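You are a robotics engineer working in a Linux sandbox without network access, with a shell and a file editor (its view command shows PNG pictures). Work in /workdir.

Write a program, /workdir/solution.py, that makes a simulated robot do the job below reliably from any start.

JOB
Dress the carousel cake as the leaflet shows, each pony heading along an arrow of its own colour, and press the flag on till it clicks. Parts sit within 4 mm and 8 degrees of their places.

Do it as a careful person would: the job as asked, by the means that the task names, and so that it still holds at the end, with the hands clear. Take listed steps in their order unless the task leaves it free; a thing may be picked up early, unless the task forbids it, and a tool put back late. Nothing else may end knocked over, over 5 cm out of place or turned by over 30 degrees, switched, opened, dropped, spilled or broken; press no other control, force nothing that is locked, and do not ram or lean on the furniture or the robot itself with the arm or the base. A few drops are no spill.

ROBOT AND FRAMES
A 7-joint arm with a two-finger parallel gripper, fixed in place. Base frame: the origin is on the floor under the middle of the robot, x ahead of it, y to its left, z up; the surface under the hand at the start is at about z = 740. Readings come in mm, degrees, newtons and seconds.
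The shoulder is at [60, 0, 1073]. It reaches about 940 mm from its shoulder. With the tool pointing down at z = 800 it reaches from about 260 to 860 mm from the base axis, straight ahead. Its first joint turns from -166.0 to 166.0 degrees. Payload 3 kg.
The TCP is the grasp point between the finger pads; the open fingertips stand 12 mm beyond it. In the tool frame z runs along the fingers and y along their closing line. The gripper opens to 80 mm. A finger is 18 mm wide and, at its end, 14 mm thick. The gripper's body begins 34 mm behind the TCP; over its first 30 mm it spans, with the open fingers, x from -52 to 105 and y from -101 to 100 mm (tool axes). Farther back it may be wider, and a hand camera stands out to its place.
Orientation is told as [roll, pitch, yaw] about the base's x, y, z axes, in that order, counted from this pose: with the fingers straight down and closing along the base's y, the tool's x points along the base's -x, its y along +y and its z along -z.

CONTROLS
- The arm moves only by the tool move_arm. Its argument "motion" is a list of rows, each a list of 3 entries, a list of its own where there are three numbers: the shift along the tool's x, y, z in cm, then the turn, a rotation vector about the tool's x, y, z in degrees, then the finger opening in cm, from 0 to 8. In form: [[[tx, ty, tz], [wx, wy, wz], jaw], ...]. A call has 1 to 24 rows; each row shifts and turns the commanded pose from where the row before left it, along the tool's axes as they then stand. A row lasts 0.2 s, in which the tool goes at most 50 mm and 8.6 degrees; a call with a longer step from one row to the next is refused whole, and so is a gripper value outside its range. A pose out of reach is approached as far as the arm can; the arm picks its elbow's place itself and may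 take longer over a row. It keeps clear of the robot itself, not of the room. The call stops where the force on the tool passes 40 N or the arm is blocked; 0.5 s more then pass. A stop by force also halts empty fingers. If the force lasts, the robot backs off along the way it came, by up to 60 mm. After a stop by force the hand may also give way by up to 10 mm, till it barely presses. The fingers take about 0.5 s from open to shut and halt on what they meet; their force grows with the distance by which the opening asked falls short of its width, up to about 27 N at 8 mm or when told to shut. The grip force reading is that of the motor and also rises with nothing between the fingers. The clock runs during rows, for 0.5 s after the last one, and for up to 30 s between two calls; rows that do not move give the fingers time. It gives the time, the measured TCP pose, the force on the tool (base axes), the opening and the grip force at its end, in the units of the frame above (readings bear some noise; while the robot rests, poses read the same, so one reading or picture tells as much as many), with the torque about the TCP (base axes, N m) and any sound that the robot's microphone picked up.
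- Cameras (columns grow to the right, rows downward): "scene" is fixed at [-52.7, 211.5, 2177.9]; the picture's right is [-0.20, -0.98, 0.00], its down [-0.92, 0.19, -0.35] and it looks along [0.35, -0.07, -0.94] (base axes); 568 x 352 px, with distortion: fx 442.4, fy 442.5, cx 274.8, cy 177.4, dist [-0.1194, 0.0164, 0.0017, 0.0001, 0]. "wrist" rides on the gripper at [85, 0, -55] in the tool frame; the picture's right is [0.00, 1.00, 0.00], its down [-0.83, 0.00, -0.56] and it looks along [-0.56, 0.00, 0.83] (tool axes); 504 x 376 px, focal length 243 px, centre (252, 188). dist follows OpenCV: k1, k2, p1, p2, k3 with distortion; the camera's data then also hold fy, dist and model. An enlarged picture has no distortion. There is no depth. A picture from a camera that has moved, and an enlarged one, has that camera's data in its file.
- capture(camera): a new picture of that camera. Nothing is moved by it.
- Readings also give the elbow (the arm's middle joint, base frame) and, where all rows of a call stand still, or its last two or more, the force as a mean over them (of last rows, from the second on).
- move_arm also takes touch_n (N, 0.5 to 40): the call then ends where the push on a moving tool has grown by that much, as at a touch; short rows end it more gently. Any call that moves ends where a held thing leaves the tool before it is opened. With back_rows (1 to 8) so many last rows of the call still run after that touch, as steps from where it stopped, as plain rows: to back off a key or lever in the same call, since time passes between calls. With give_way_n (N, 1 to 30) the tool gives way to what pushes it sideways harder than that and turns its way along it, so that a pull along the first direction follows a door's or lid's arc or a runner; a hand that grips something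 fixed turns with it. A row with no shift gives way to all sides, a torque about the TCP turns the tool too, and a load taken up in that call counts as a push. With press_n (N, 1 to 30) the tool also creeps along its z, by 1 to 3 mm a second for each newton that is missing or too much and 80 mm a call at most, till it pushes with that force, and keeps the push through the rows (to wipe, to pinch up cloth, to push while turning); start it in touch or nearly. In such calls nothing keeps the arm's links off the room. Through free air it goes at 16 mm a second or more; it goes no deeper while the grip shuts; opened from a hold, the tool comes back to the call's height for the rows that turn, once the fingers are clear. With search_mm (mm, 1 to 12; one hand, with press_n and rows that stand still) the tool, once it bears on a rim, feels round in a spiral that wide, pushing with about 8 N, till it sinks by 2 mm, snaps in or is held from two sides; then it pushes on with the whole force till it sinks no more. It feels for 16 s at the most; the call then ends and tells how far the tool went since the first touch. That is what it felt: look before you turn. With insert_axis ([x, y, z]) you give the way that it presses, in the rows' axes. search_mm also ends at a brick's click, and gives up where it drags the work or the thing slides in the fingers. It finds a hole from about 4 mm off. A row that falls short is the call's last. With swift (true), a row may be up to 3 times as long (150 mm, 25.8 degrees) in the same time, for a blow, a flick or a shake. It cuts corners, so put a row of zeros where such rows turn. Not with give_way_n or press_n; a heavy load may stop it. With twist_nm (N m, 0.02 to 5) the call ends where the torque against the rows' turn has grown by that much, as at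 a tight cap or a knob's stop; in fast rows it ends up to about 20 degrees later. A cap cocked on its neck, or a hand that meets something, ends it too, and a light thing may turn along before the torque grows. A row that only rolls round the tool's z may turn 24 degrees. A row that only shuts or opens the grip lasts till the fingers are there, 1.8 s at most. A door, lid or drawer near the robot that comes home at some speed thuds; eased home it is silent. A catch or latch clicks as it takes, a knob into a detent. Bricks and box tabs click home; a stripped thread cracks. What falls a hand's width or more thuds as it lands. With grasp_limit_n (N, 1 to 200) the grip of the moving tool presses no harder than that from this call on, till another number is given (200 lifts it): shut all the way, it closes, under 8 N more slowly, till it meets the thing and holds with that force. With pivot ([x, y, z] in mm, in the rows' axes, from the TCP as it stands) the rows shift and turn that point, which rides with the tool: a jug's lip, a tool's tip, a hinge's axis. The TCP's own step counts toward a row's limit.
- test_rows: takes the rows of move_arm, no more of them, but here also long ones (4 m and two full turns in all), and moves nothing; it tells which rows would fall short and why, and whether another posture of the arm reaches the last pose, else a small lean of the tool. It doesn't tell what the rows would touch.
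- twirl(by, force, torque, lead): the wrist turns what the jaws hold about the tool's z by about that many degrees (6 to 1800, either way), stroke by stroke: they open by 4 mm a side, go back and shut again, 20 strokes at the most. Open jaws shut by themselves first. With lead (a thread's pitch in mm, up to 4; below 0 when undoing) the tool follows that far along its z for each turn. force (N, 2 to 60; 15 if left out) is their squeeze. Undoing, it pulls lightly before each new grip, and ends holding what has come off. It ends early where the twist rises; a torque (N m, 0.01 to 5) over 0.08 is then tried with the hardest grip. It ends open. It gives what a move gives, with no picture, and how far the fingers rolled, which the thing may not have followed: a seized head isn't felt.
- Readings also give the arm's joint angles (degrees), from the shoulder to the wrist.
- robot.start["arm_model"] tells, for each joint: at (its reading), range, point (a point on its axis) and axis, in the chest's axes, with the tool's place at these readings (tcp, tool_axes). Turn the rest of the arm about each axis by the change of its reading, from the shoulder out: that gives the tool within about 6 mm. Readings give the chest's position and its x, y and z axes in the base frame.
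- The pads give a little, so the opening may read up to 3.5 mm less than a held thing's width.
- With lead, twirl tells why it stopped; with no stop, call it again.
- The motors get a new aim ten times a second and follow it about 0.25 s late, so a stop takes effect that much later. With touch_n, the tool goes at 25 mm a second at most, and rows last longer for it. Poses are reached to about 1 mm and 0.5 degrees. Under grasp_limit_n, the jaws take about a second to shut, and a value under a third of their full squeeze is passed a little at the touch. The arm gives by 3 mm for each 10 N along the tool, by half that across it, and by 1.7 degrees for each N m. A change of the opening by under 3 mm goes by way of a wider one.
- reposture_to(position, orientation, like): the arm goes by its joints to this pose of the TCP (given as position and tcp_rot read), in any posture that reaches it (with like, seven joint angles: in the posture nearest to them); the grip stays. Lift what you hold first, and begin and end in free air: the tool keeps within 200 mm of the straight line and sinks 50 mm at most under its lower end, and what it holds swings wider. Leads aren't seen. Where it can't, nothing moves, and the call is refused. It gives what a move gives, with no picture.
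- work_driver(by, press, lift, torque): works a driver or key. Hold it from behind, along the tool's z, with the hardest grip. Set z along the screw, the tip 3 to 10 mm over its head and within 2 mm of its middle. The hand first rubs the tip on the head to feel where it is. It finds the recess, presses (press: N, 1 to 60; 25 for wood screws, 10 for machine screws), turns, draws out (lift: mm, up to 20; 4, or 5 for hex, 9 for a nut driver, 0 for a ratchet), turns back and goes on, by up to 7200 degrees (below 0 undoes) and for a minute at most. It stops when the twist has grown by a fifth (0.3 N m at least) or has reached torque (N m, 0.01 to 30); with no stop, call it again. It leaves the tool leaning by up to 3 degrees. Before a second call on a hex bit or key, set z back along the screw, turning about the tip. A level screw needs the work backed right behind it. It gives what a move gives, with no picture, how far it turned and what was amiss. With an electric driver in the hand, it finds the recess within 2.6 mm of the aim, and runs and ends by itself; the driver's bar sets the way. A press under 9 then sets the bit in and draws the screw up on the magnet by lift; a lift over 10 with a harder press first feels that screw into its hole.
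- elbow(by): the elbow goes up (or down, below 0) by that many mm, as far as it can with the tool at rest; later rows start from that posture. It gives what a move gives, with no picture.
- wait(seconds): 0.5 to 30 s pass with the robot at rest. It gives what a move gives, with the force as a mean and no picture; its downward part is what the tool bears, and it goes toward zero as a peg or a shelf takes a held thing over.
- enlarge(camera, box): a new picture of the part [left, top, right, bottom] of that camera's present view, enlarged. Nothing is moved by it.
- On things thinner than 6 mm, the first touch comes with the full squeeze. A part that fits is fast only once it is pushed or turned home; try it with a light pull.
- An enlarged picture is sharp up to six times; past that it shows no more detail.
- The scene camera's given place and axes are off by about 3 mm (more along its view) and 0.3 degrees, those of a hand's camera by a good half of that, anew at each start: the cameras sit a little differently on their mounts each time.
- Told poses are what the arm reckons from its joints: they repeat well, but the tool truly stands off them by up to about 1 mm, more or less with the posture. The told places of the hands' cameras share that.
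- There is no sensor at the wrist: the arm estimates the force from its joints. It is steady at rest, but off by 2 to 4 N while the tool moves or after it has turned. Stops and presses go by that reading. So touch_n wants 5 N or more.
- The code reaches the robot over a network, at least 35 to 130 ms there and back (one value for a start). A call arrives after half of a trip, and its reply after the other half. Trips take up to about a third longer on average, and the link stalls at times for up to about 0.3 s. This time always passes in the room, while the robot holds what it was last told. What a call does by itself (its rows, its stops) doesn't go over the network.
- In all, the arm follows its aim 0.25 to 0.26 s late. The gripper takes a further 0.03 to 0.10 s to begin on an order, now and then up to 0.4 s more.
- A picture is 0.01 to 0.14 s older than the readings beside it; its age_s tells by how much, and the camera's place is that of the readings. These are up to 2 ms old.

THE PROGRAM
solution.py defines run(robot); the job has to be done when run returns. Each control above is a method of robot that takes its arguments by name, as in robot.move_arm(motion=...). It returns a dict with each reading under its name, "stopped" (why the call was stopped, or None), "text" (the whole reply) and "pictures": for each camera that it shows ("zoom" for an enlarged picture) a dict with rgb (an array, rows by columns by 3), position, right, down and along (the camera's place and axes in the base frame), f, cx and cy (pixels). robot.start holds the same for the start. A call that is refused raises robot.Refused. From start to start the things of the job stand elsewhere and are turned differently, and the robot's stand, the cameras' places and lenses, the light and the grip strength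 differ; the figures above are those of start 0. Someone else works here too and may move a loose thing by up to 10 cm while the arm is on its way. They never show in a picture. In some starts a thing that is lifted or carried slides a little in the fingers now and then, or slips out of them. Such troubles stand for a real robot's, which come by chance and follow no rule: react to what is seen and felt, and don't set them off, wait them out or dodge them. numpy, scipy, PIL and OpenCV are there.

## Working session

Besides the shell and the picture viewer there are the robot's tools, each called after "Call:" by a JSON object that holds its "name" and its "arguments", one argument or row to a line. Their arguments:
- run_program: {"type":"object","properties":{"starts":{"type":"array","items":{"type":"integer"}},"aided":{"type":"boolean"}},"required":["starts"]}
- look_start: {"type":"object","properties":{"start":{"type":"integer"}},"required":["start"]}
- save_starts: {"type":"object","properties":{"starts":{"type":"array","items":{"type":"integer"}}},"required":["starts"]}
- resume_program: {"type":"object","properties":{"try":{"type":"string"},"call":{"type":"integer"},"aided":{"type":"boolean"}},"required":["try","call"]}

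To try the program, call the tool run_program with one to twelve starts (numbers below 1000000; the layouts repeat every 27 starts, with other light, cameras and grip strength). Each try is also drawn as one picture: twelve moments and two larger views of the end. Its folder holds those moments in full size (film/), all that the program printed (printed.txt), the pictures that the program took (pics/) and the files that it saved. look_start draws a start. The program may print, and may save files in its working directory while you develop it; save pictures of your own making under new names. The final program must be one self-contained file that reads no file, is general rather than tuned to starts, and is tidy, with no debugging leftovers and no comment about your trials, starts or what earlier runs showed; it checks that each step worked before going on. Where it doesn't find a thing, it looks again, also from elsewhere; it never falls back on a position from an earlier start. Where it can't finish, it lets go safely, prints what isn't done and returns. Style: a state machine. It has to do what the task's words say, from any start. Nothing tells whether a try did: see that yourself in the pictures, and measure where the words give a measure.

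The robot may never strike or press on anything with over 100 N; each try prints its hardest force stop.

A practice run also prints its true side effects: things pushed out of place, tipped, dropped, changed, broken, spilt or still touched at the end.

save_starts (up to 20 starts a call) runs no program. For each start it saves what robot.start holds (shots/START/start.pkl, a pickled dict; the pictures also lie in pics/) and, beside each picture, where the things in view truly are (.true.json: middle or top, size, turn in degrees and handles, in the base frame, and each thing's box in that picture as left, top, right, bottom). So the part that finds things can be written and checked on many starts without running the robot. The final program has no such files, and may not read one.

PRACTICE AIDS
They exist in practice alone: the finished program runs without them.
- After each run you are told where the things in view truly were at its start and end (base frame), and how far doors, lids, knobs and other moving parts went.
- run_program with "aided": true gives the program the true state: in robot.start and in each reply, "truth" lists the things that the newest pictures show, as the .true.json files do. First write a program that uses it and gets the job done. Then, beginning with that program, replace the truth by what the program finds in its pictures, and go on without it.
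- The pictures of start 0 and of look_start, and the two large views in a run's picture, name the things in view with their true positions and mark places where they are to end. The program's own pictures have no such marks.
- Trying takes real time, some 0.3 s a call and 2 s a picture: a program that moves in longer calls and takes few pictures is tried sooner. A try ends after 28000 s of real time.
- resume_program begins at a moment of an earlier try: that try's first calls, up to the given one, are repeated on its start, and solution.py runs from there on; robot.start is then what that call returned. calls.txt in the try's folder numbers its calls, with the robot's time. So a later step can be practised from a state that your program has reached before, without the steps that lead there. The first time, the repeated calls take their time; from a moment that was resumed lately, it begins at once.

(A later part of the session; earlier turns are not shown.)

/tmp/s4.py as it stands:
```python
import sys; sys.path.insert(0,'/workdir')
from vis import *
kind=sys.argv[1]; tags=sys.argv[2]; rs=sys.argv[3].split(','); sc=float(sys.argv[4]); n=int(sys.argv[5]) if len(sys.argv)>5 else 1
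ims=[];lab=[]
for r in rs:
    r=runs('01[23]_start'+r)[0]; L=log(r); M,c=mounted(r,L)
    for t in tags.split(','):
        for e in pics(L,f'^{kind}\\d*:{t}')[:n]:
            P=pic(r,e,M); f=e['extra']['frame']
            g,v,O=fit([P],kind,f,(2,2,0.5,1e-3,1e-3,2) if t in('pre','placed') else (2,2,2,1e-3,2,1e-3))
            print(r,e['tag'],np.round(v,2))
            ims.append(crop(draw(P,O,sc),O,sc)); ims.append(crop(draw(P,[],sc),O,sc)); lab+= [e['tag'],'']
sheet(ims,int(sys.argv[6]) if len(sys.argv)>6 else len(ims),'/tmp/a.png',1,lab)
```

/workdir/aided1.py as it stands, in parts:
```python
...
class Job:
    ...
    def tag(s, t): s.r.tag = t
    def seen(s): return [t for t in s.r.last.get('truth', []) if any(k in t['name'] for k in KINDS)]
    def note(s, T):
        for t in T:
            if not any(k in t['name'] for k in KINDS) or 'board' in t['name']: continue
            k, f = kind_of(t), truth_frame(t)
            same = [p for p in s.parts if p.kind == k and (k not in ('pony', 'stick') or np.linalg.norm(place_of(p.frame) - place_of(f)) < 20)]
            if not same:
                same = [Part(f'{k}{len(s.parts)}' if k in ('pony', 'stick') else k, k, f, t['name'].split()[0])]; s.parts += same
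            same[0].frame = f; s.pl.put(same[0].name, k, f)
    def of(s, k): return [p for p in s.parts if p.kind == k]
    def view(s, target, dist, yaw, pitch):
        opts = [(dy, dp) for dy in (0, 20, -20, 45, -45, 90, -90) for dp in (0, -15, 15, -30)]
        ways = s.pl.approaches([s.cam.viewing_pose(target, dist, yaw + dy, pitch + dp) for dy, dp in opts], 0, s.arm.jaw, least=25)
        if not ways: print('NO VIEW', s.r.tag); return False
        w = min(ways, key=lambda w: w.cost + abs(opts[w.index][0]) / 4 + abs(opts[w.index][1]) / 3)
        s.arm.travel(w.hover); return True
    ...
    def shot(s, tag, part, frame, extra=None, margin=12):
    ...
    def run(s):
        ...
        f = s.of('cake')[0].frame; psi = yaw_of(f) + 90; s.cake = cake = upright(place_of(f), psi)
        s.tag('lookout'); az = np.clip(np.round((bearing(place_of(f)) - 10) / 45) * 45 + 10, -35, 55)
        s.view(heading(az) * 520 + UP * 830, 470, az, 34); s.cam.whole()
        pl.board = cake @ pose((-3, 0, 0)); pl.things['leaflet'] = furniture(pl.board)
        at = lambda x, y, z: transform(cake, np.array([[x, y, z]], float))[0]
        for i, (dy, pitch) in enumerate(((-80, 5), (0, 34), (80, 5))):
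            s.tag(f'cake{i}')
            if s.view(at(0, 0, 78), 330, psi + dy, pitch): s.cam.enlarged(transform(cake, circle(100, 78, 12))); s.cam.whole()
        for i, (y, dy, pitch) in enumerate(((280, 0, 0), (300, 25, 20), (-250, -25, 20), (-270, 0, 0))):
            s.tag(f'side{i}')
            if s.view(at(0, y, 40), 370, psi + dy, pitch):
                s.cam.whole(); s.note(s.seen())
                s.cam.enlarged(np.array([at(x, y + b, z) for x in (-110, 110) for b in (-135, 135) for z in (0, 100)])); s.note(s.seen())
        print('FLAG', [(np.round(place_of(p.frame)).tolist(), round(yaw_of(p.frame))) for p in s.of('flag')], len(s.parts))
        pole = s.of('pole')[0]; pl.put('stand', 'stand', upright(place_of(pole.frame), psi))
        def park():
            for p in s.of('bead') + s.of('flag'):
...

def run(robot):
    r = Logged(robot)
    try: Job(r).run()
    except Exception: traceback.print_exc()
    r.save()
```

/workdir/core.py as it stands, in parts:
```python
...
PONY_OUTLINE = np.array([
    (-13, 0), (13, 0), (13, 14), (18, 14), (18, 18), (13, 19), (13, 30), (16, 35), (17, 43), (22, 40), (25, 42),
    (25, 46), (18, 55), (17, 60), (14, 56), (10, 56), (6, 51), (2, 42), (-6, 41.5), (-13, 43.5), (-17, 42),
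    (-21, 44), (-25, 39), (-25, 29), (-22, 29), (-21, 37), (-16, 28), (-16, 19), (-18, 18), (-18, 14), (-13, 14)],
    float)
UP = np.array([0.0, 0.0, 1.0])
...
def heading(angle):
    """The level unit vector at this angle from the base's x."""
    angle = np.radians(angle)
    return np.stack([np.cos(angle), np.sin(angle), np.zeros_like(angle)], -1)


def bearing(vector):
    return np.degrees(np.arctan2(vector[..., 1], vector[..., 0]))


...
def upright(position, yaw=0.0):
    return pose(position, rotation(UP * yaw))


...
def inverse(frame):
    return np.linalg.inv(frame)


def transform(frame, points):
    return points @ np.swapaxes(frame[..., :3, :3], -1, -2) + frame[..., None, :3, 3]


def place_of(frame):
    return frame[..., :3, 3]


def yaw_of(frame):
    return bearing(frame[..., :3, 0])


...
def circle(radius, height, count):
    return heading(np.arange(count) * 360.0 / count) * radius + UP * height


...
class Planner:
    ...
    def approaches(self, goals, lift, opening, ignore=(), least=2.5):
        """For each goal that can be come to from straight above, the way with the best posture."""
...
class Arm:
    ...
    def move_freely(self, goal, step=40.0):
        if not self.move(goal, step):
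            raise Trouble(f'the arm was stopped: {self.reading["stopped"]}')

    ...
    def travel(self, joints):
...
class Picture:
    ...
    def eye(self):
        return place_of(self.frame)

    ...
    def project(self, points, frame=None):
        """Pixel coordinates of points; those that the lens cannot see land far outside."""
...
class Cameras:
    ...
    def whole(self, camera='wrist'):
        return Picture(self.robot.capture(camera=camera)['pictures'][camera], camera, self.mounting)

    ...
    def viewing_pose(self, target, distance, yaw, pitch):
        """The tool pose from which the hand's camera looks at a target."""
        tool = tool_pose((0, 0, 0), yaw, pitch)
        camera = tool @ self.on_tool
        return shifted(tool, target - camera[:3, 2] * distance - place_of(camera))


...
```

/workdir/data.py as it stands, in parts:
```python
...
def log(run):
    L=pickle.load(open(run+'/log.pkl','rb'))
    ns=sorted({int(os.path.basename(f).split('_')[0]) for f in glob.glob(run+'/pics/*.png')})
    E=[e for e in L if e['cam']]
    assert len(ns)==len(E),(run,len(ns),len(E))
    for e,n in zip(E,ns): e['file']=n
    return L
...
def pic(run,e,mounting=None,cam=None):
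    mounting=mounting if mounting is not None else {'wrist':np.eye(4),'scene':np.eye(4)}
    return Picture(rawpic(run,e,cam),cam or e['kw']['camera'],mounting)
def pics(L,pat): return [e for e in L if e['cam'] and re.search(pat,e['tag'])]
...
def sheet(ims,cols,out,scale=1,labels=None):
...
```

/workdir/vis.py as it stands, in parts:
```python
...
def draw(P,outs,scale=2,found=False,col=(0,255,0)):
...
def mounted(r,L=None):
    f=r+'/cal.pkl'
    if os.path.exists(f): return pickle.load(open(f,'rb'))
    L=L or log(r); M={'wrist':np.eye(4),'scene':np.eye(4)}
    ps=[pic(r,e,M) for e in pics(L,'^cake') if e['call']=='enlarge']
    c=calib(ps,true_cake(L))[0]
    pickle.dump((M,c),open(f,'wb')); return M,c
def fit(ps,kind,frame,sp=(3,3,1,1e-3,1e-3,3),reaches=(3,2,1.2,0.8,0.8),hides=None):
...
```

View /tmp/a.png

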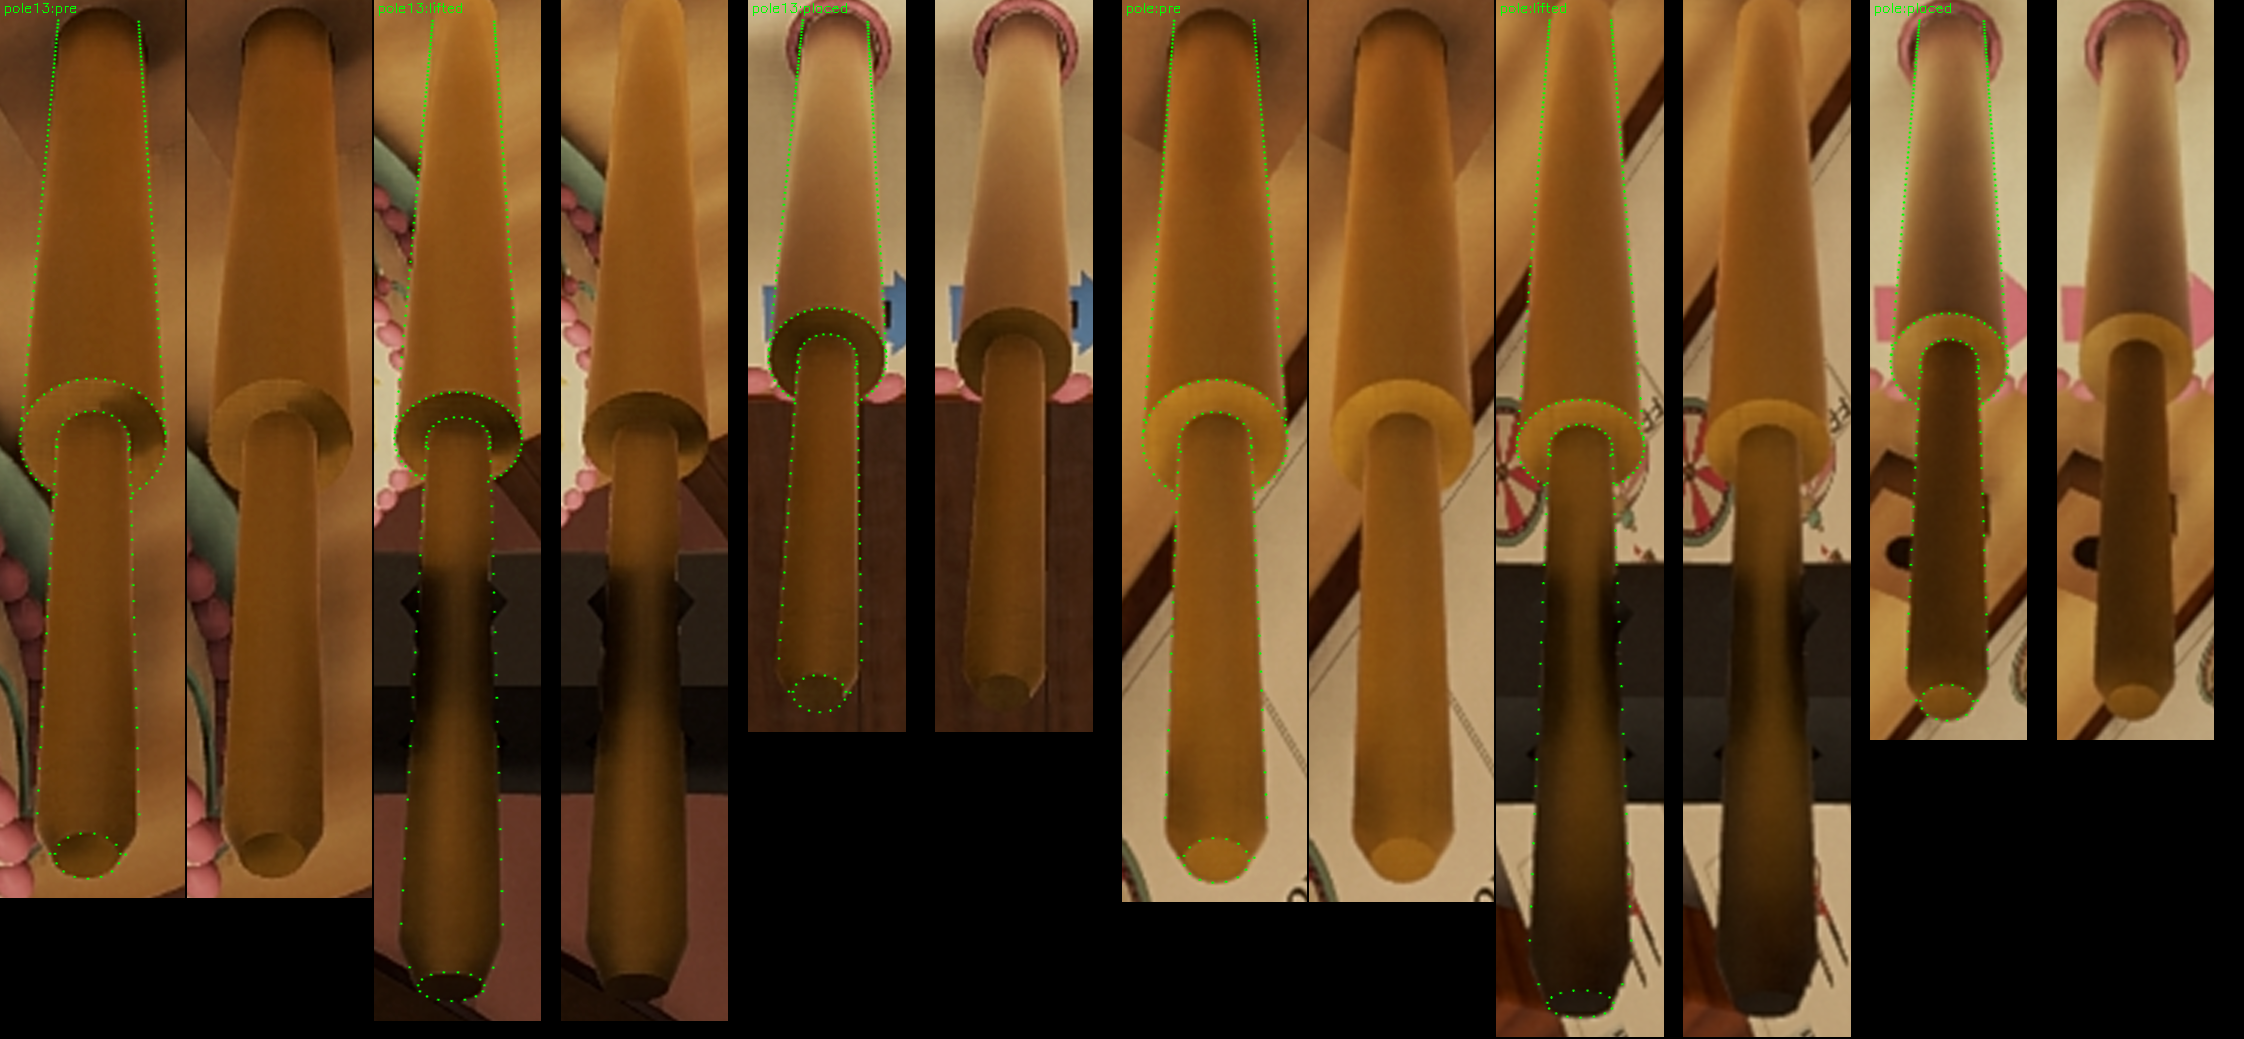

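```bash
cd /workdir; OMP_NUM_THREADS=1 python3 /tmp/s4.py stick pre,lifted,above 2,15 2.4; cp /tmp/a.png /tmp/b.png; OMP_NUM_THREADS=1 python3 /tmp/s4.py pony pre,lifted 2,15 3 2; python3 - <<'E'
import cv2,numpy as np
a=cv2.imread('/tmp/a.png');b=cv2.imread('/tmp/b.png');w=max(a.shape[1],b.shape[1])
f=lambda i:cv2.copyMakeBorder(i,0,0,0,w-i.shape[1],0)
cv2.imwrite('/tmp/a.png',np.vstack([f(b),f(a)]))
E
```

```text
runs/012_start2 stick7:pre [ 0.45  0.87 -0.04 -0.    0.    0.  ]
runs/012_start2 stick7:lifted [ 0.05 -1.62 -0.79 -0.   -0.06 -0.  ]
runs/012_start2 stick7:above [ 0.13 -1.44 -0.95  0.   -0.42  0.  ]
runs/013_start15 stick7:pre [-0.3  -1.46 -0.15  0.   -0.    0.  ]
runs/013_start15 stick7:lifted [ 0.31  0.39 -0.3   0.    0.22 -0.  ]
runs/013_start15 stick7:above [ 0.5   0.35 -0.33  0.   -0.35  0.  ]
runs/012_start2 pony6:pre [ 0.68  1.17 -0.   -0.    0.    0.12]
runs/012_start2 pony1:pre [ 0.3  -1.18 -0.1   0.    0.   -0.05]
runs/012_start2 pony6:lifted [ 0.44  1.54 -1.25 -0.   -0.48  0.  ]
runs/012_start2 pony1:lifted [ 0.17 -0.25 -0.7   0.    0.25 -0.  ]
runs/013_start15 pony1:pre [-0.28 -0.45  0.23 -0.    0.    0.05]
runs/013_start15 pony5:pre [-0.54 -1.07 -0.23 -0.   -0.   -0.19]
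runs/013_start15 pony1:lifted [-0.68  0.    0.56 -0.    0.25  0.  ]
runs/013_start15 pony5:lifted [-0.79  0.31 -0.21 -0.    0.29  0.  ]
```

View /tmp/a.png

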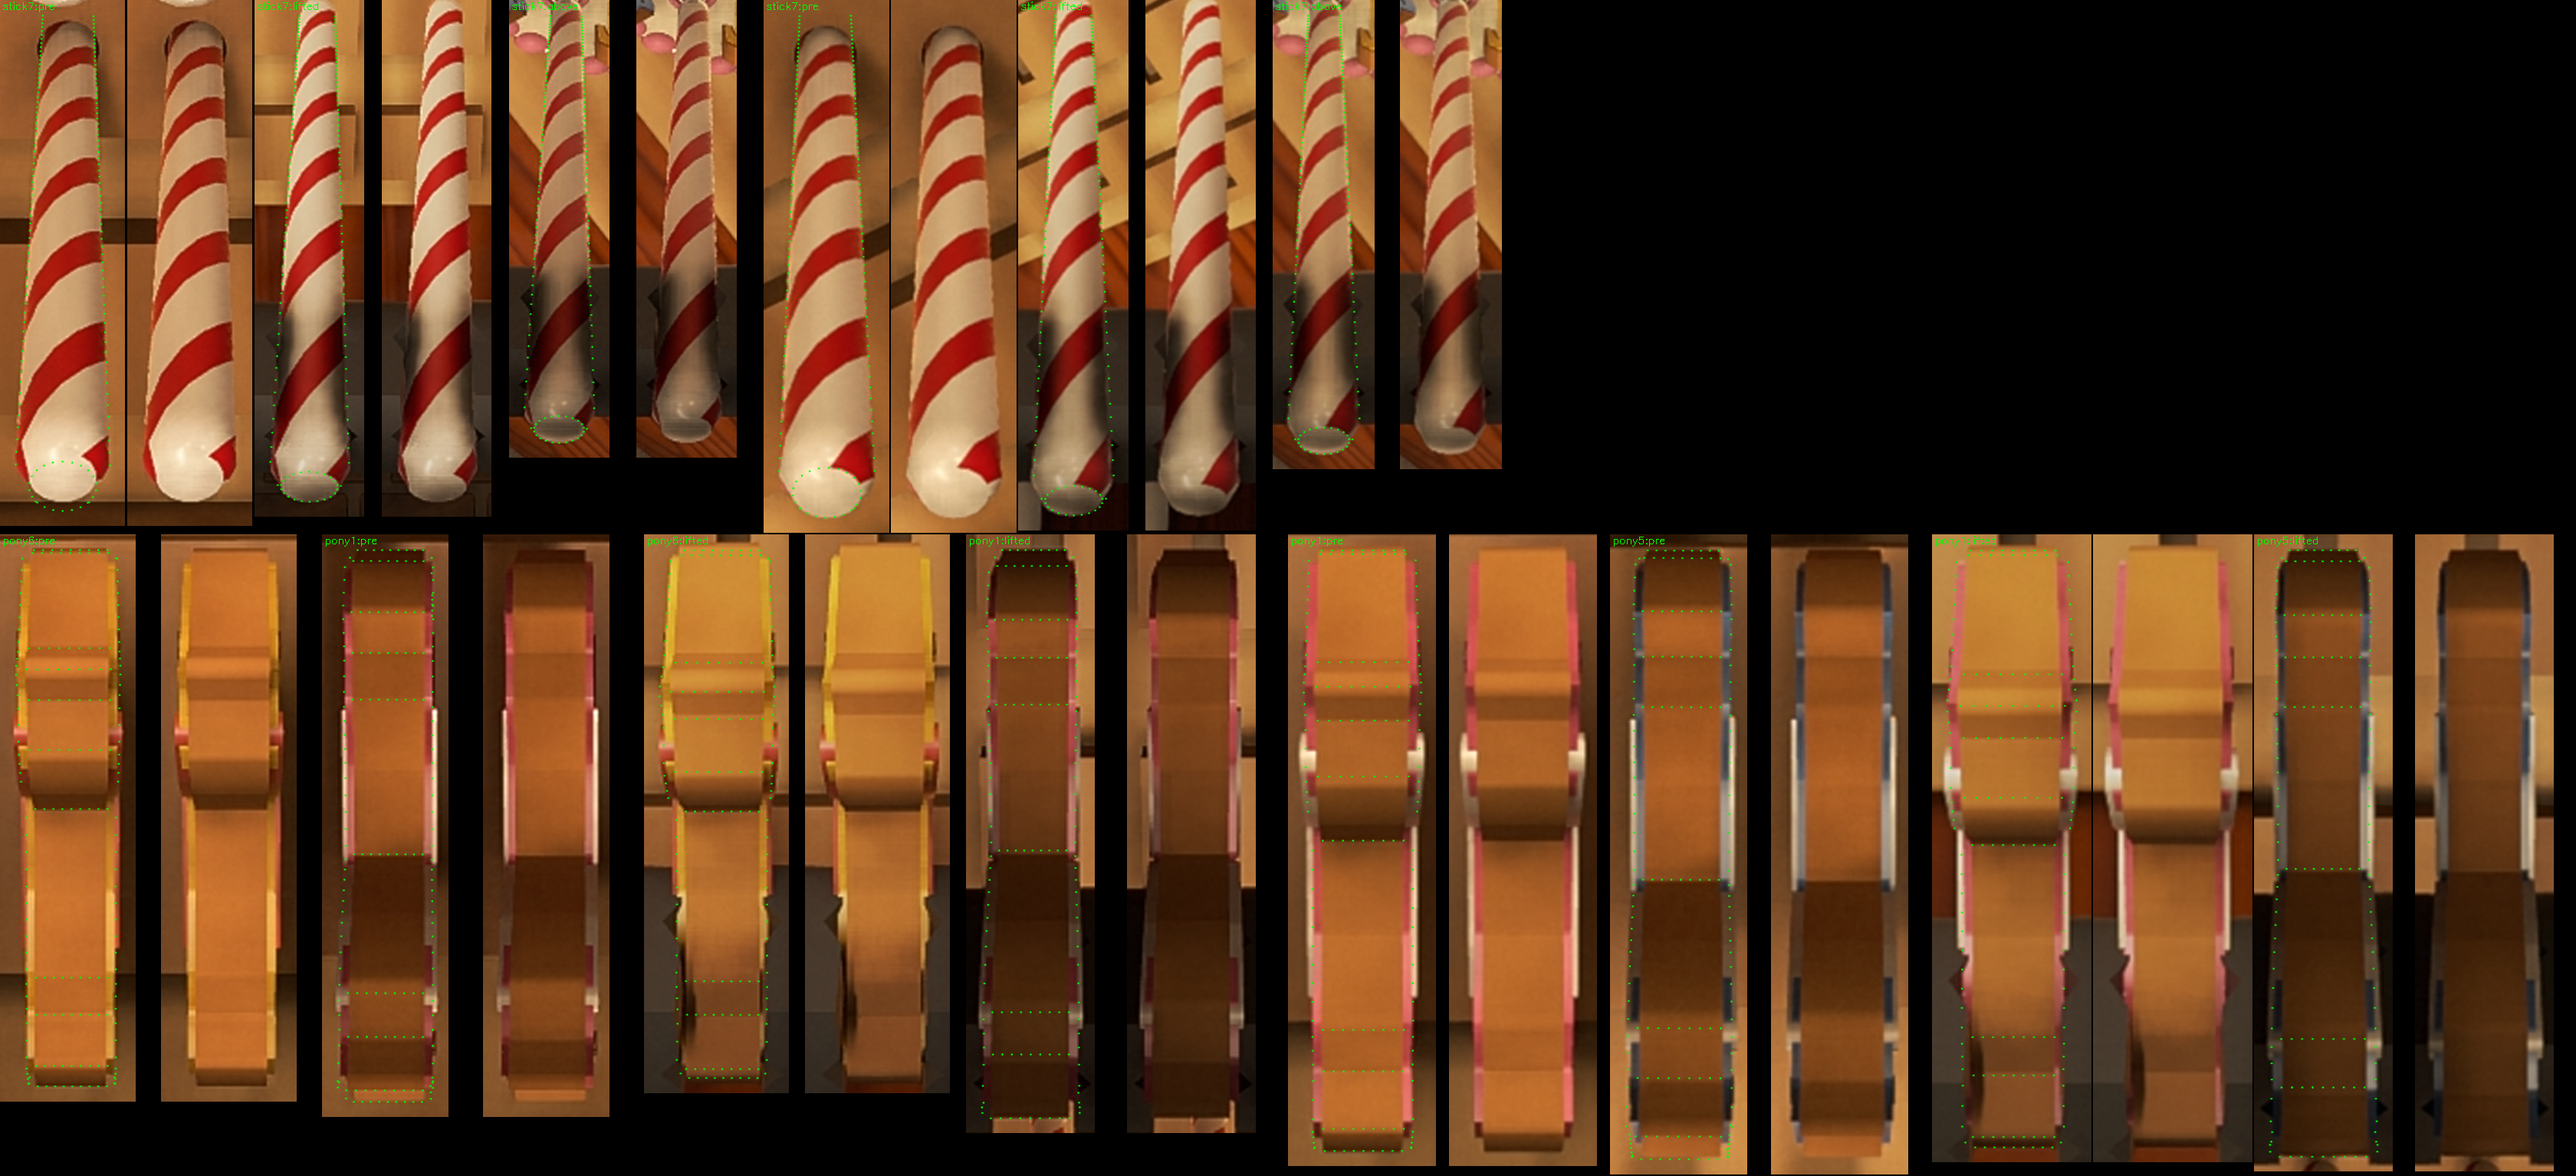

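```bash
cd /workdir; python3 - <<'E'
s=open('aided1.py').read()
i=s.index("        for i, (y, dy, pitch) in enumerate(((280"); j=s.index("def run(robot)")
body='''        for i, (y, dy, pitch) in enumerate(((280, 0, -15), (-250, -25, 20), (-270, 0, 0))):
            s.tag(f'side{i}')
            if s.view(at(0, y, 40), 370, psi + dy, pitch):
                s.cam.whole(); s.note(s.seen())
        print([(p.name, np.round(place_of(p.frame)).tolist()) for p in s.parts])
        def close(p, yaws, pitches, dists, z, tag):
            for pitch in pitches:
                opts = [(y, d) for y in yaws for d in dists]
                ways = pl.approaches([s.cam.viewing_pose(place_of(p.frame) + UP * z, d, y, pitch) for y, d in opts], 80, arm.jaw, least=12)
                if not ways: print('no view', p.name, pitch); continue
                w = min(ways, key=lambda w: w.cost / 3 + opts[w.index][1] / 10)
                try: arm.travel(w.hover); arm.move_freely(w.goal)
                except Trouble as e: print(e); continue
                s.shot(f'close{pitch}', p, p.frame, margin=5); s.cam.whole(); arm.move_freely(w.tools[-1])
        pon = sorted(s.of('pony'), key=lambda p: place_of(p.frame) @ heading(psi))
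        for p in pon[:2]: close(p, [psi], (-15, -30, -42), (170, 200, 240, 280), 35, 'pony')
        for p in s.of('flag'): close(p, [yaw_of(p.frame) + 90, yaw_of(p.frame) - 90], (0, -20, -35), (170, 200, 240, 280), 35, 'flag')
        for p in s.of('canopy'): close(p, [psi, psi - 30, psi + 30], (-20, -40), (260, 300, 340), 35, 'canopy')
        for p in s.of('bead'): close(p, [psi, psi - 30, psi + 30, psi - 60], (-10, -35), (170, 200, 240, 280), 10, 'bead')
        for p in s.of('pole'): close(p, [psi, psi - 30, psi + 30], (-25,), (300, 340, 380), 100, 'pole')
        st = sorted(s.of('stick'), key=lambda p: place_of(p.frame) @ heading(psi))
        for p in st[:1]: close(p, [psi], (-35,), (200, 240, 280), 70, 'stick')

'''
open('aided2.py','w').write(s[:i]+body+s[j:])
E
cat core.py dev_log.py aided2.py > solution.py
```

```text
(no output)
```

Call:
{"name": "run_program", "arguments": {
  "starts": [15,18],
  "aided": true
}}

```text
start 15: the program ran to its end; ended at 90 s after 82 calls; force stops 0; side effects: none; picture: runs/014_start15/film.png
truly, at the start (base frame, mm): iced cake middle [276.0, 453.0, 791.0], turned -45.0 degrees; pink pony biscuit middle [-57.0, 665.0, 782.0], turned -45.0 degrees; blue pony biscuit middle [62.0, 660.0, 782.0], turned -45.0 degrees; yellow pony biscuit middle [57.0, 778.0, 782.0], turned 135.0 degrees; pink pony biscuit middle [118.0, 716.0, 782.0], turned 135.0 degrees; blue pony biscuit middle [0.0, 721.0, 782.0], turned -45.0 degrees; yellow pony biscuit middle [5.0, 603.0, 782.0], turned -45.0 degrees; candy stick middle [57.0, 552.0, 819.0], turned -45.0 degrees; candy stick middle [113.0, 608.0, 819.0], turned -45.0 degrees; candy stick middle [170.0, 665.0, 819.0], turned -45.0 degrees;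 candy stick middle [96.0, 513.0, 819.0], turned -45.0 degrees; candy stick middle [152.0, 569.0, 819.0], turned -45.0 degrees; candy stick middle [209.0, 626.0, 819.0], turned -45.0 degrees; centre pole middle [466.0, 385.0, 863.0], turned -45.0 degrees; striped canopy middle [561.0, 199.0, 788.0], turned 138.0 degrees; wooden bead middle [388.0, 356.0, 762.0], turned 170.0 degrees
truly, at the end (base frame, mm): iced cake middle [276.0, 453.0, 791.0], turned -45.0 degrees; pink pony biscuit middle [-57.0, 665.0, 782.0], turned -45.0 degrees; blue pony biscuit middle [62.0, 660.0, 782.0], turned -45.0 degrees; yellow pony biscuit middle [57.0, 778.0, 782.0], turned 135.0 degrees; pink pony biscuit middle [118.0, 716.0, 782.0], turned 135.0 degrees; blue pony biscuit middle [0.0, 721.0, 782.0], turned -45.0 degrees; candy stick middle [57.0, 552.0, 819.0], turned -45.0 degrees; candy stick middle [113.0, 608.0, 819.0], turned -45.0 degrees; candy stick middle [170.0, 665.0, 819.0], turned -45.0 degrees; candy stick middle [96.0, 513.0, 819.0], turned -45.0 degrees; candy stick middle [152.0, 569.0, 819.0], turned -45.0 degrees; candy stick middle [209.0, 626.0, 819.0], turned -45.0 degrees; centre pole middle [466.0, 385.0, 863.0], turned -45.0 degrees; striped canopy middle [561.0, 199.0, 788.0], turned 138.0 degrees; wooden bead middle [388.0, 356.0, 762.0], turned 170.0 degrees; pennant flag middle [369.0, 209.0, 786.0], turned -70.0 degrees
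  [4] pic lookout
  [7] pic cake0
  [8] pic cake0
  [11] pic cake1
  [12] pic cake1
  [15] pic cake2
  [16] pic cake2
  [19] pic side0
  [22] pic side1
  [24] pic side2
[('cake', [276.0, 453.0, 752.0]), ('pony1', [-57.0, 665.0, 752.0]), ('pony2', [62.0, 660.0, 752.0]), ('pony3', [57.0, 778.0, 752.0]), ('pony4', [118.0, 716.0, 752.0]), ('pony5', [0.0, 721.0, 752.0]), ('pony6', [5.0, 603.0, 752.0]), ('stick7', [57.0, 552.0, 752.0]), ('stick8', [113.0, 608.0, 752.0]), ('stick9', [170.0, 665.0, 752.0]), ('stick10', [96.0, 513.0, 752.0]), ('stick11', [152.0, 569.0, 752.0]), ('stick12', [209.0, 626.0, 752.0]), ('pole', [466.0, 385.0, 752.0]), ('canopy', [561.0, 199.0, 752.0]), ('bead', [388.0, 356.0, 752.0])]
  [29] pic pony1:close-15
   truth [-57.0, 665.0, 782.0] yaw -45.0 tilt 0 [752.0, 812.0] off(tool axes) [0. 0. 0.] 
  [30] pic pony1:close-15
  [34] pic pony1:close-30
   truth [-57.0, 665.0, 782.0] yaw -45.0 tilt 0 [752.0, 812.0] off(tool axes) [0. 0. 0.] 
  [35] pic pony1:close-30
the move was refused: it found no way there; nothing moved
  [40] pic pony6:close-15
   truth [5.0, 603.0, 782.0] yaw -45.0 tilt 0 [752.0, 812.0] off(tool axes) [0. 0. 0.] 
  [41] pic pony6:close-15
  [46] pic pony6:close-30
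   truth [5.0, 603.0, 782.0] yaw -45.0 tilt 0 [752.0, 812.0] off(tool axes) [0. 0. 0.] 
  [47] pic pony6:close-30
no view pony6 -42
  [55] pic canopy:close-20
   truth [561.0, 199.0, 788.0] yaw 138.0 tilt 0 [752.0, 824.0] off(tool axes) [0. 0. 0.] 
  [56] pic canopy:close-20
  [60] pic canopy:close-40
   truth [561.0, 199.0, 788.0] yaw 138.0 tilt 0 [752.0, 824.0] off(tool axes) [0. 0. 0.] 
  [61] pic canopy:close-40
  [66] pic bead:close-10
   truth [388.0, 356.0, 762.0] yaw 170.0 tilt 0 [752.0, 772.0] off(tool axes) [0. 0. 0.] 
  [67] pic bead:close-10
  [72] pic bead:close-35
   truth [388.0, 356.0, 762.0] yaw 170.0 tilt 0 [752.0, 772.0] off(tool axes) [0. 0. 0.] 
  [73] pic bead:close-35
  [78] pic pole:close-25
   truth [466.0, 385.0, 863.0] yaw -45.0 tilt 0 [752.0, 974.0] off(tool axes) [0. 0. 0.] 
  [79] pic pole:close-25
the move was refused: it found no way there; nothing moved

start 18: the program ran to its end; ended at 109 s after 98 calls; force stops 0; side effects: none; picture: runs/014_start18/film.png
truly, at the start (base frame, mm): iced cake middle [276.0, 523.0, 791.0], turned -45.0 degrees; pink pony biscuit middle [-57.0, 735.0, 782.0], turned -45.0 degrees; blue pony biscuit middle [62.0, 730.0, 782.0], turned -45.0 degrees; yellow pony biscuit middle [57.0, 849.0, 782.0], turned 135.0 degrees; pink pony biscuit middle [118.0, 787.0, 782.0], turned 135.0 degrees; blue pony biscuit middle [0.0, 792.0, 782.0], turned -45.0 degrees; yellow pony biscuit middle [5.0, 674.0, 782.0], turned -45.0 degrees; candy stick middle [57.0, 622.0, 819.0], turned -45.0 degrees; candy stick middle [113.0, 679.0, 819.0], turned -45.0 degrees; candy stick middle [170.0, 735.0, 819.0], turned -45.0 degrees; candy stick middle [96.0, 583.0, 819.0], turned -45.0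 degrees; candy stick middle [152.0, 640.0, 819.0], turned -45.0 degrees; candy stick middle [209.0, 696.0, 819.0], turned -45.0 degrees; centre pole middle [466.0, 456.0, 863.0], turned -45.0 degrees; striped canopy middle [530.0, 311.0, 788.0], turned -45.0 degrees; wooden bead middle [346.0, 298.0, 762.0], turned 33.0 degrees
truly, at the end (base frame, mm): iced cake middle [276.0, 523.0, 791.0], turned -45.0 degrees; pink pony biscuit middle [-57.0, 735.0, 782.0], turned -45.0 degrees; blue pony biscuit middle [62.0, 730.0, 782.0], turned -45.0 degrees; yellow pony biscuit middle [57.0, 849.0, 782.0], turned 135.0 degrees; pink pony biscuit middle [118.0, 787.0, 782.0], turned 135.0 degrees; blue pony biscuit middle [0.0, 792.0, 782.0], turned -45.0 degrees; yellow pony biscuit middle [5.0, 674.0, 782.0], turned -45.0 degrees; candy stick middle [57.0, 622.0, 819.0], turned -45.0 degrees; candy stick middle [113.0, 679.0, 819.0], turned -45.0 degrees; candy stick middle [170.0, 735.0, 819.0], turned -45.0 degrees; candy stick middle [96.0, 583.0, 819.0], turned -45.0 degrees; candy stick middle [152.0, 640.0, 819.0], turned -45.0 degrees; candy stick middle [209.0, 696.0, 819.0], turned -45.0 degrees; centre pole middle [466.0, 456.0, 863.0], turned -45.0 degrees; striped canopy middle [530.0, 311.0, 788.0], turned -45.0 degrees; wooden bead middle [346.0, 298.0, 762.0], turned 33.0 degrees
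  [4] pic lookout
  [8] pic cake0
  [9] pic cake0
  [12] pic cake1
  [13] pic cake1
  [16] pic cake2
  [17] pic cake2
  [20] pic side0
  [23] pic side1
  [25] pic side2
[('cake', [276.0, 523.0, 752.0]), ('pony1', [-57.0, 735.0, 752.0]), ('pony2', [62.0, 730.0, 752.0]), ('pony3', [57.0, 849.0, 752.0]), ('pony4', [118.0, 787.0, 752.0]), ('pony5', [0.0, 792.0, 752.0]), ('pony6', [5.0, 674.0, 752.0]), ('stick7', [57.0, 622.0, 752.0]), ('stick8', [113.0, 679.0, 752.0]), ('stick9', [170.0, 735.0, 752.0]), ('stick10', [96.0, 583.0, 752.0]), ('stick11', [152.0, 640.0, 752.0]), ('stick12', [209.0, 696.0, 752.0]), ('pole', [466.0, 456.0, 752.0]), ('canopy', [530.0, 311.0, 752.0]), ('bead', [346.0, 298.0, 752.0])]
  [29] pic pony1:close-15
   truth [-57.0, 735.0, 782.0] yaw -45.0 tilt 0 [752.0, 812.0] off(tool axes) [0. 0. 0.] 
  [30] pic pony1:close-15
  [34] pic pony1:close-30
   truth [-57.0, 735.0, 782.0] yaw -45.0 tilt 0 [752.0, 812.0] off(tool axes) [0. 0. 0.] 
  [35] pic pony1:close-30
  [39] pic pony1:close-42
   truth [-57.0, 735.0, 782.0] yaw -45.0 tilt 0 [752.0, 812.0] off(tool axes) [0. 0. 0.] 
  [40] pic pony1:close-42
  [45] pic pony6:close-15
   truth [5.0, 674.0, 782.0] yaw -45.0 tilt 0 [752.0, 812.0] off(tool axes) [0. 0. 0.] 
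  [46] pic pony6:close-15
  [50] pic pony6:close-30
   truth [5.0, 674.0, 782.0] yaw -45.0 tilt 0 [752.0, 812.0] off(tool axes) [0. 0. 0.] 
  [51] pic pony6:close-30
  [55] pic pony6:close-42
   truth [5.0, 674.0, 782.0] yaw -45.0 tilt 0 [752.0, 812.0] off(tool axes) [0. 0. 0.] 
  [56] pic pony6:close-42
  [64] pic canopy:close-20
   truth [530.0, 311.0, 788.0] yaw -45.0 tilt 0 [752.0, 824.0] off(tool axes) [0. 0. 0.] 
  [65] pic canopy:close-20
  [69] pic canopy:close-40
   truth [530.0, 311.0, 788.0] yaw -45.0 tilt 0 [752.0, 824.0] off(tool axes) [0. 0. 0.] 
  [70] pic canopy:close-40
  [75] pic bead:close-10
   truth [346.0, 298.0, 762.0] yaw 33.0 tilt 0 [752.0, 772.0] off(tool axes) [0. 0. 0.] 
  [76] pic bead:close-10
  [82] pic bead:close-35
   truth [346.0, 298.0, 762.0] yaw 33.0 tilt 0 [752.0, 772.0] off(tool axes) [0. 0. 0.] 
  [83] pic bead:close-35
  [89] pic pole:close-25
   truth [466.0, 456.0, 863.0] yaw -45.0 tilt 0 [752.0, 974.0] off(tool axes) [0. 0. 0.] 
  [90] pic pole:close-25
  [96] pic stick7:close-35
   truth [57.0, 622.0, 819.0] yaw -45.0 tilt 0 [752.0, 887.0] off(tool axes) [0.3 0.  0.4] 
  [97] pic stick7:close-35
```

```bash
cd /workdir; cat >> vis.py <<'E'
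def rectify(P,frame,xs,zs,y,k=12,marks=None):
    X,Z=np.meshgrid(np.arange(xs[0],xs[1],1/k)+.5/k,np.arange(zs[1],zs[0],-1/k)-.5/k)
    px=P.project(transform(frame,np.stack([X,np.full_like(X,y),Z],-1).reshape(-1,3))).reshape(X.shape+(2,))
    im=cv2.remap(P.rgb,(px-.5).astype(np.float32),None,cv2.INTER_CUBIC); im=np.clip(im*(230/np.percentile(im,99)),0,255).astype(np.uint8)
    for x in range(int(np.ceil(xs[0]/5))*5,xs[1],5):
        for z in range(int(np.ceil(zs[0]/5))*5,zs[1],5):
            cv2.circle(im,(int((x-xs[0])*k),int((zs[1]-z)*k)),2 if x%10 or z%10 else 3,(0,255,255),-1)
        if x%10==0: cv2.putText(im,str(x),(int((x-xs[0])*k)-8,im.shape[0]-4),0,.5,(0,255,255))
    for z in range(int(np.ceil(zs[0]/10))*10,zs[1],10): cv2.putText(im,str(z),(2,int((zs[1]-z)*k)+5),0,.5,(0,255,255))
    if marks is not None: cv2.polylines(im,[np.round(np.c_[marks[:,0]-xs[0],zs[1]-marks[:,1]]*k*16).astype(np.int32)],True,(0,255,0),1,cv2.LINE_AA,4)
    return im
E
cat > /tmp/s5.py <<'E'
import sys; sys.path.insert(0,'/workdir')
from vis import *
r='runs/014_start18'; L=log(r); M,c=mounted(r,L); ims=[]
for n in ('pony1','pony6'):
    E=[e for e in pics(L,n+':close') if e['call']=='enlarge']; ps=[pic(r,e,M) for e in E]; f=E[0]['extra']['frame']
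    g,v,O=fit(ps,'pony',f,(2,2,.3,1e-3,1e-3,1)); print(v)
    P=ps[-1]; side=np.sign(transform(inverse(g),P.eye[None])[0,1])
    ims.append(rectify(P,g,(-30,30),(5,66),3.3*side,16,PONY_OUTLINE if n=='pony6' else None))
sheet(ims,2,'/tmp/a.png')
E
OMP_NUM_THREADS=1 python3 /tmp/s5.py
```

```text
[-4.11569087e-01  1.03064133e+00  1.57454617e-01  1.19497937e-07
 -2.10613926e-06  1.13760258e+00]
[-2.53113005e-01 -2.43829536e-01  7.49478642e-02  1.83094178e-07
 -1.34919564e-06  1.59068908e-01]
```

View /tmp/a.png

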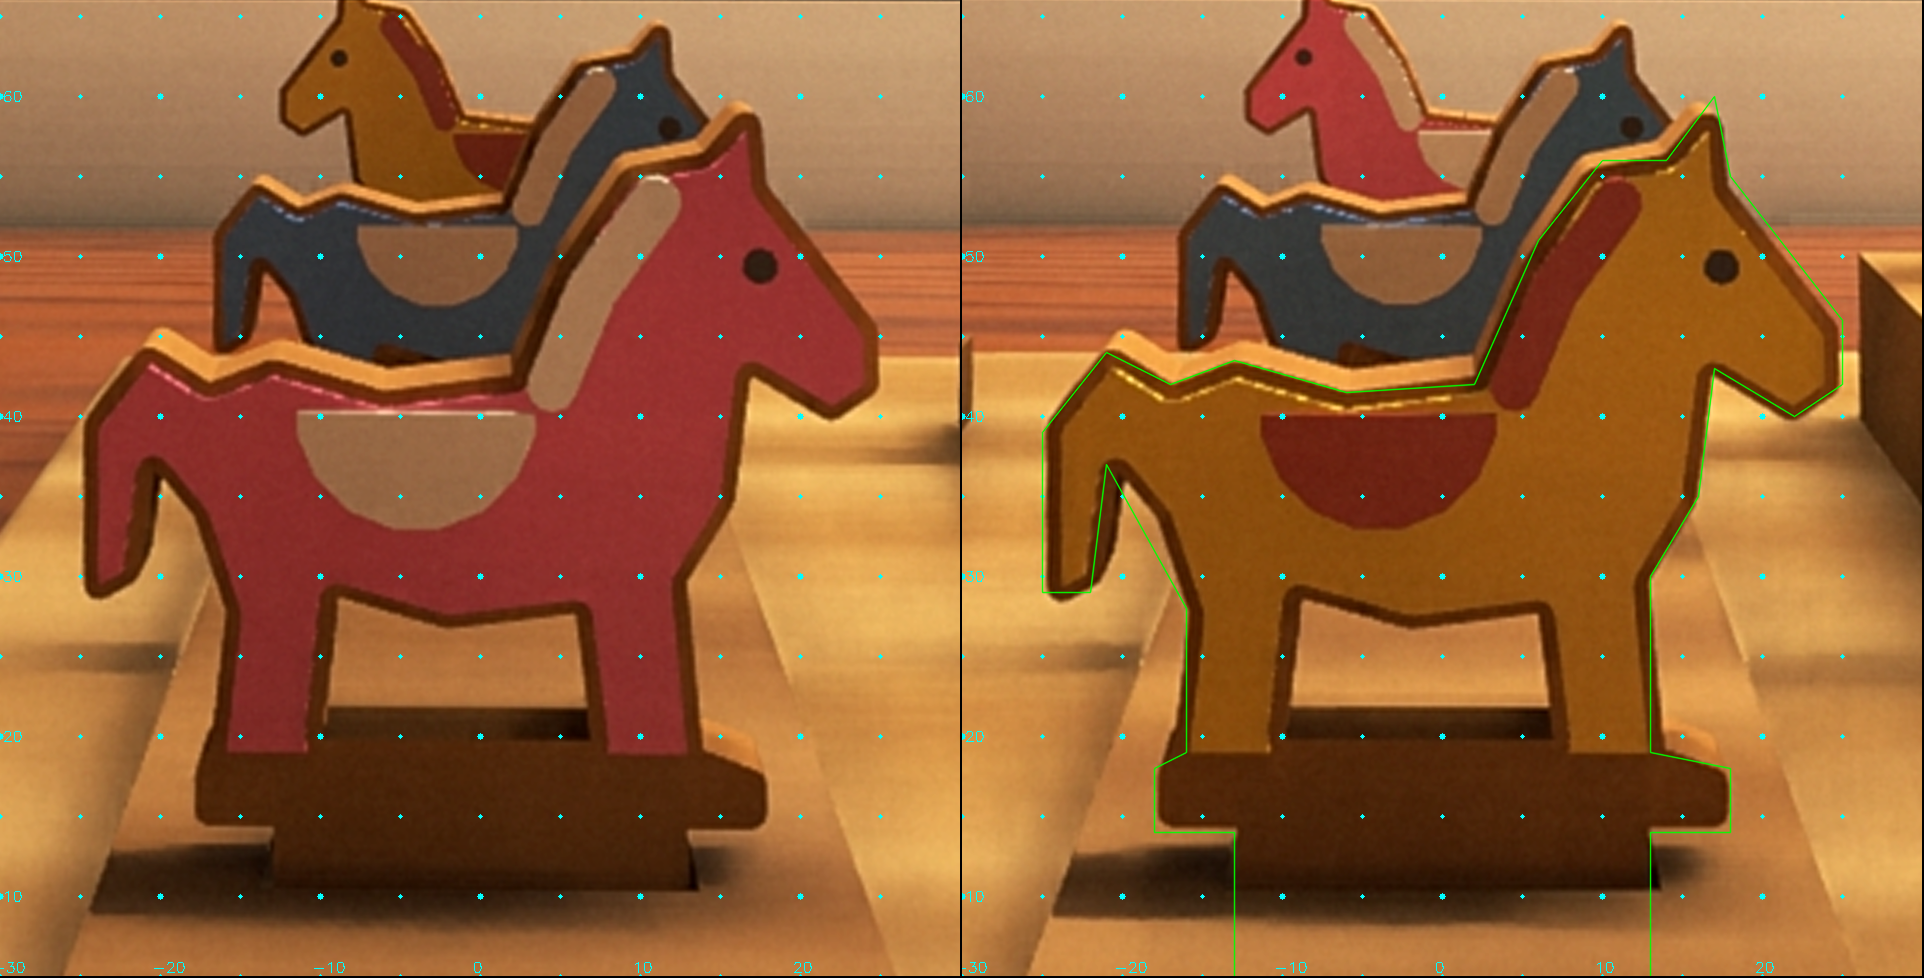

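```bash
cd /workdir; cat > /tmp/s5.py <<'E'
import sys; sys.path.insert(0,'/workdir')
from vis import *
r='runs/014_start18'; L=log(r); M,c=mounted(r,L); ims=[]
def facing(f,P): return upright(place_of(f),bearing(P.eye-place_of(f))+90)
for n,xs,zs,k in (('stick7',(-15,15),(15,140),7),('canopy',(-100,100),(-15,80),6),('bead',(-18,18),(-6,26),18)):
    E=[e for e in pics(L,n+':close') if e['call']=='enlarge']; P=pic(r,E[-1],M); f=E[0]['extra']['frame']
    ims.append(rectify(P,facing(f,P),xs,zs,0,k)); print(n,np.degrees(np.arctan2(P.eye[2]-f[2,3],np.linalg.norm((P.eye-place_of(f))[:2]))))
a=np.zeros((900,2100,3),np.uint8); x=0
for i in ims: a[:i.shape[0],x:x+i.shape[1]]=i; x+=i.shape[1]+4
r='runs/012_start2'; L=log(r); M,c=mounted(r,L)
b=[draw(pic(r,e,M),[],1.0) for e in pics(L,'^flag')]
print([e['tag'] for e in pics(L,'^flag')])
b=np.hstack([b[i] for i in (0,1,2,-2)]); a2=np.zeros((376,2100,3),np.uint8); a2[:,:b.shape[1]]=b
sheet([np.vstack([a,a2])],1,'/tmp/a.png')
E
OMP_NUM_THREADS=1 python3 /tmp/s5.py; grep -l "flag.*:" runs/013_*/printed.txt; ls runs/0{04,05,06,07,08,09,10}_*/pics | wc -l
```

```text
stick7 36.79083003008227
canopy 22.69413156604084
bead 23.586869361257186
['flag16:pre', 'flag16:shut', 'flag16:lifted', 'flag16:hover', 'flag16:above', 'flag16:placed']
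runs/013_start10/printed.txt
runs/013_start21/printed.txt
201
```

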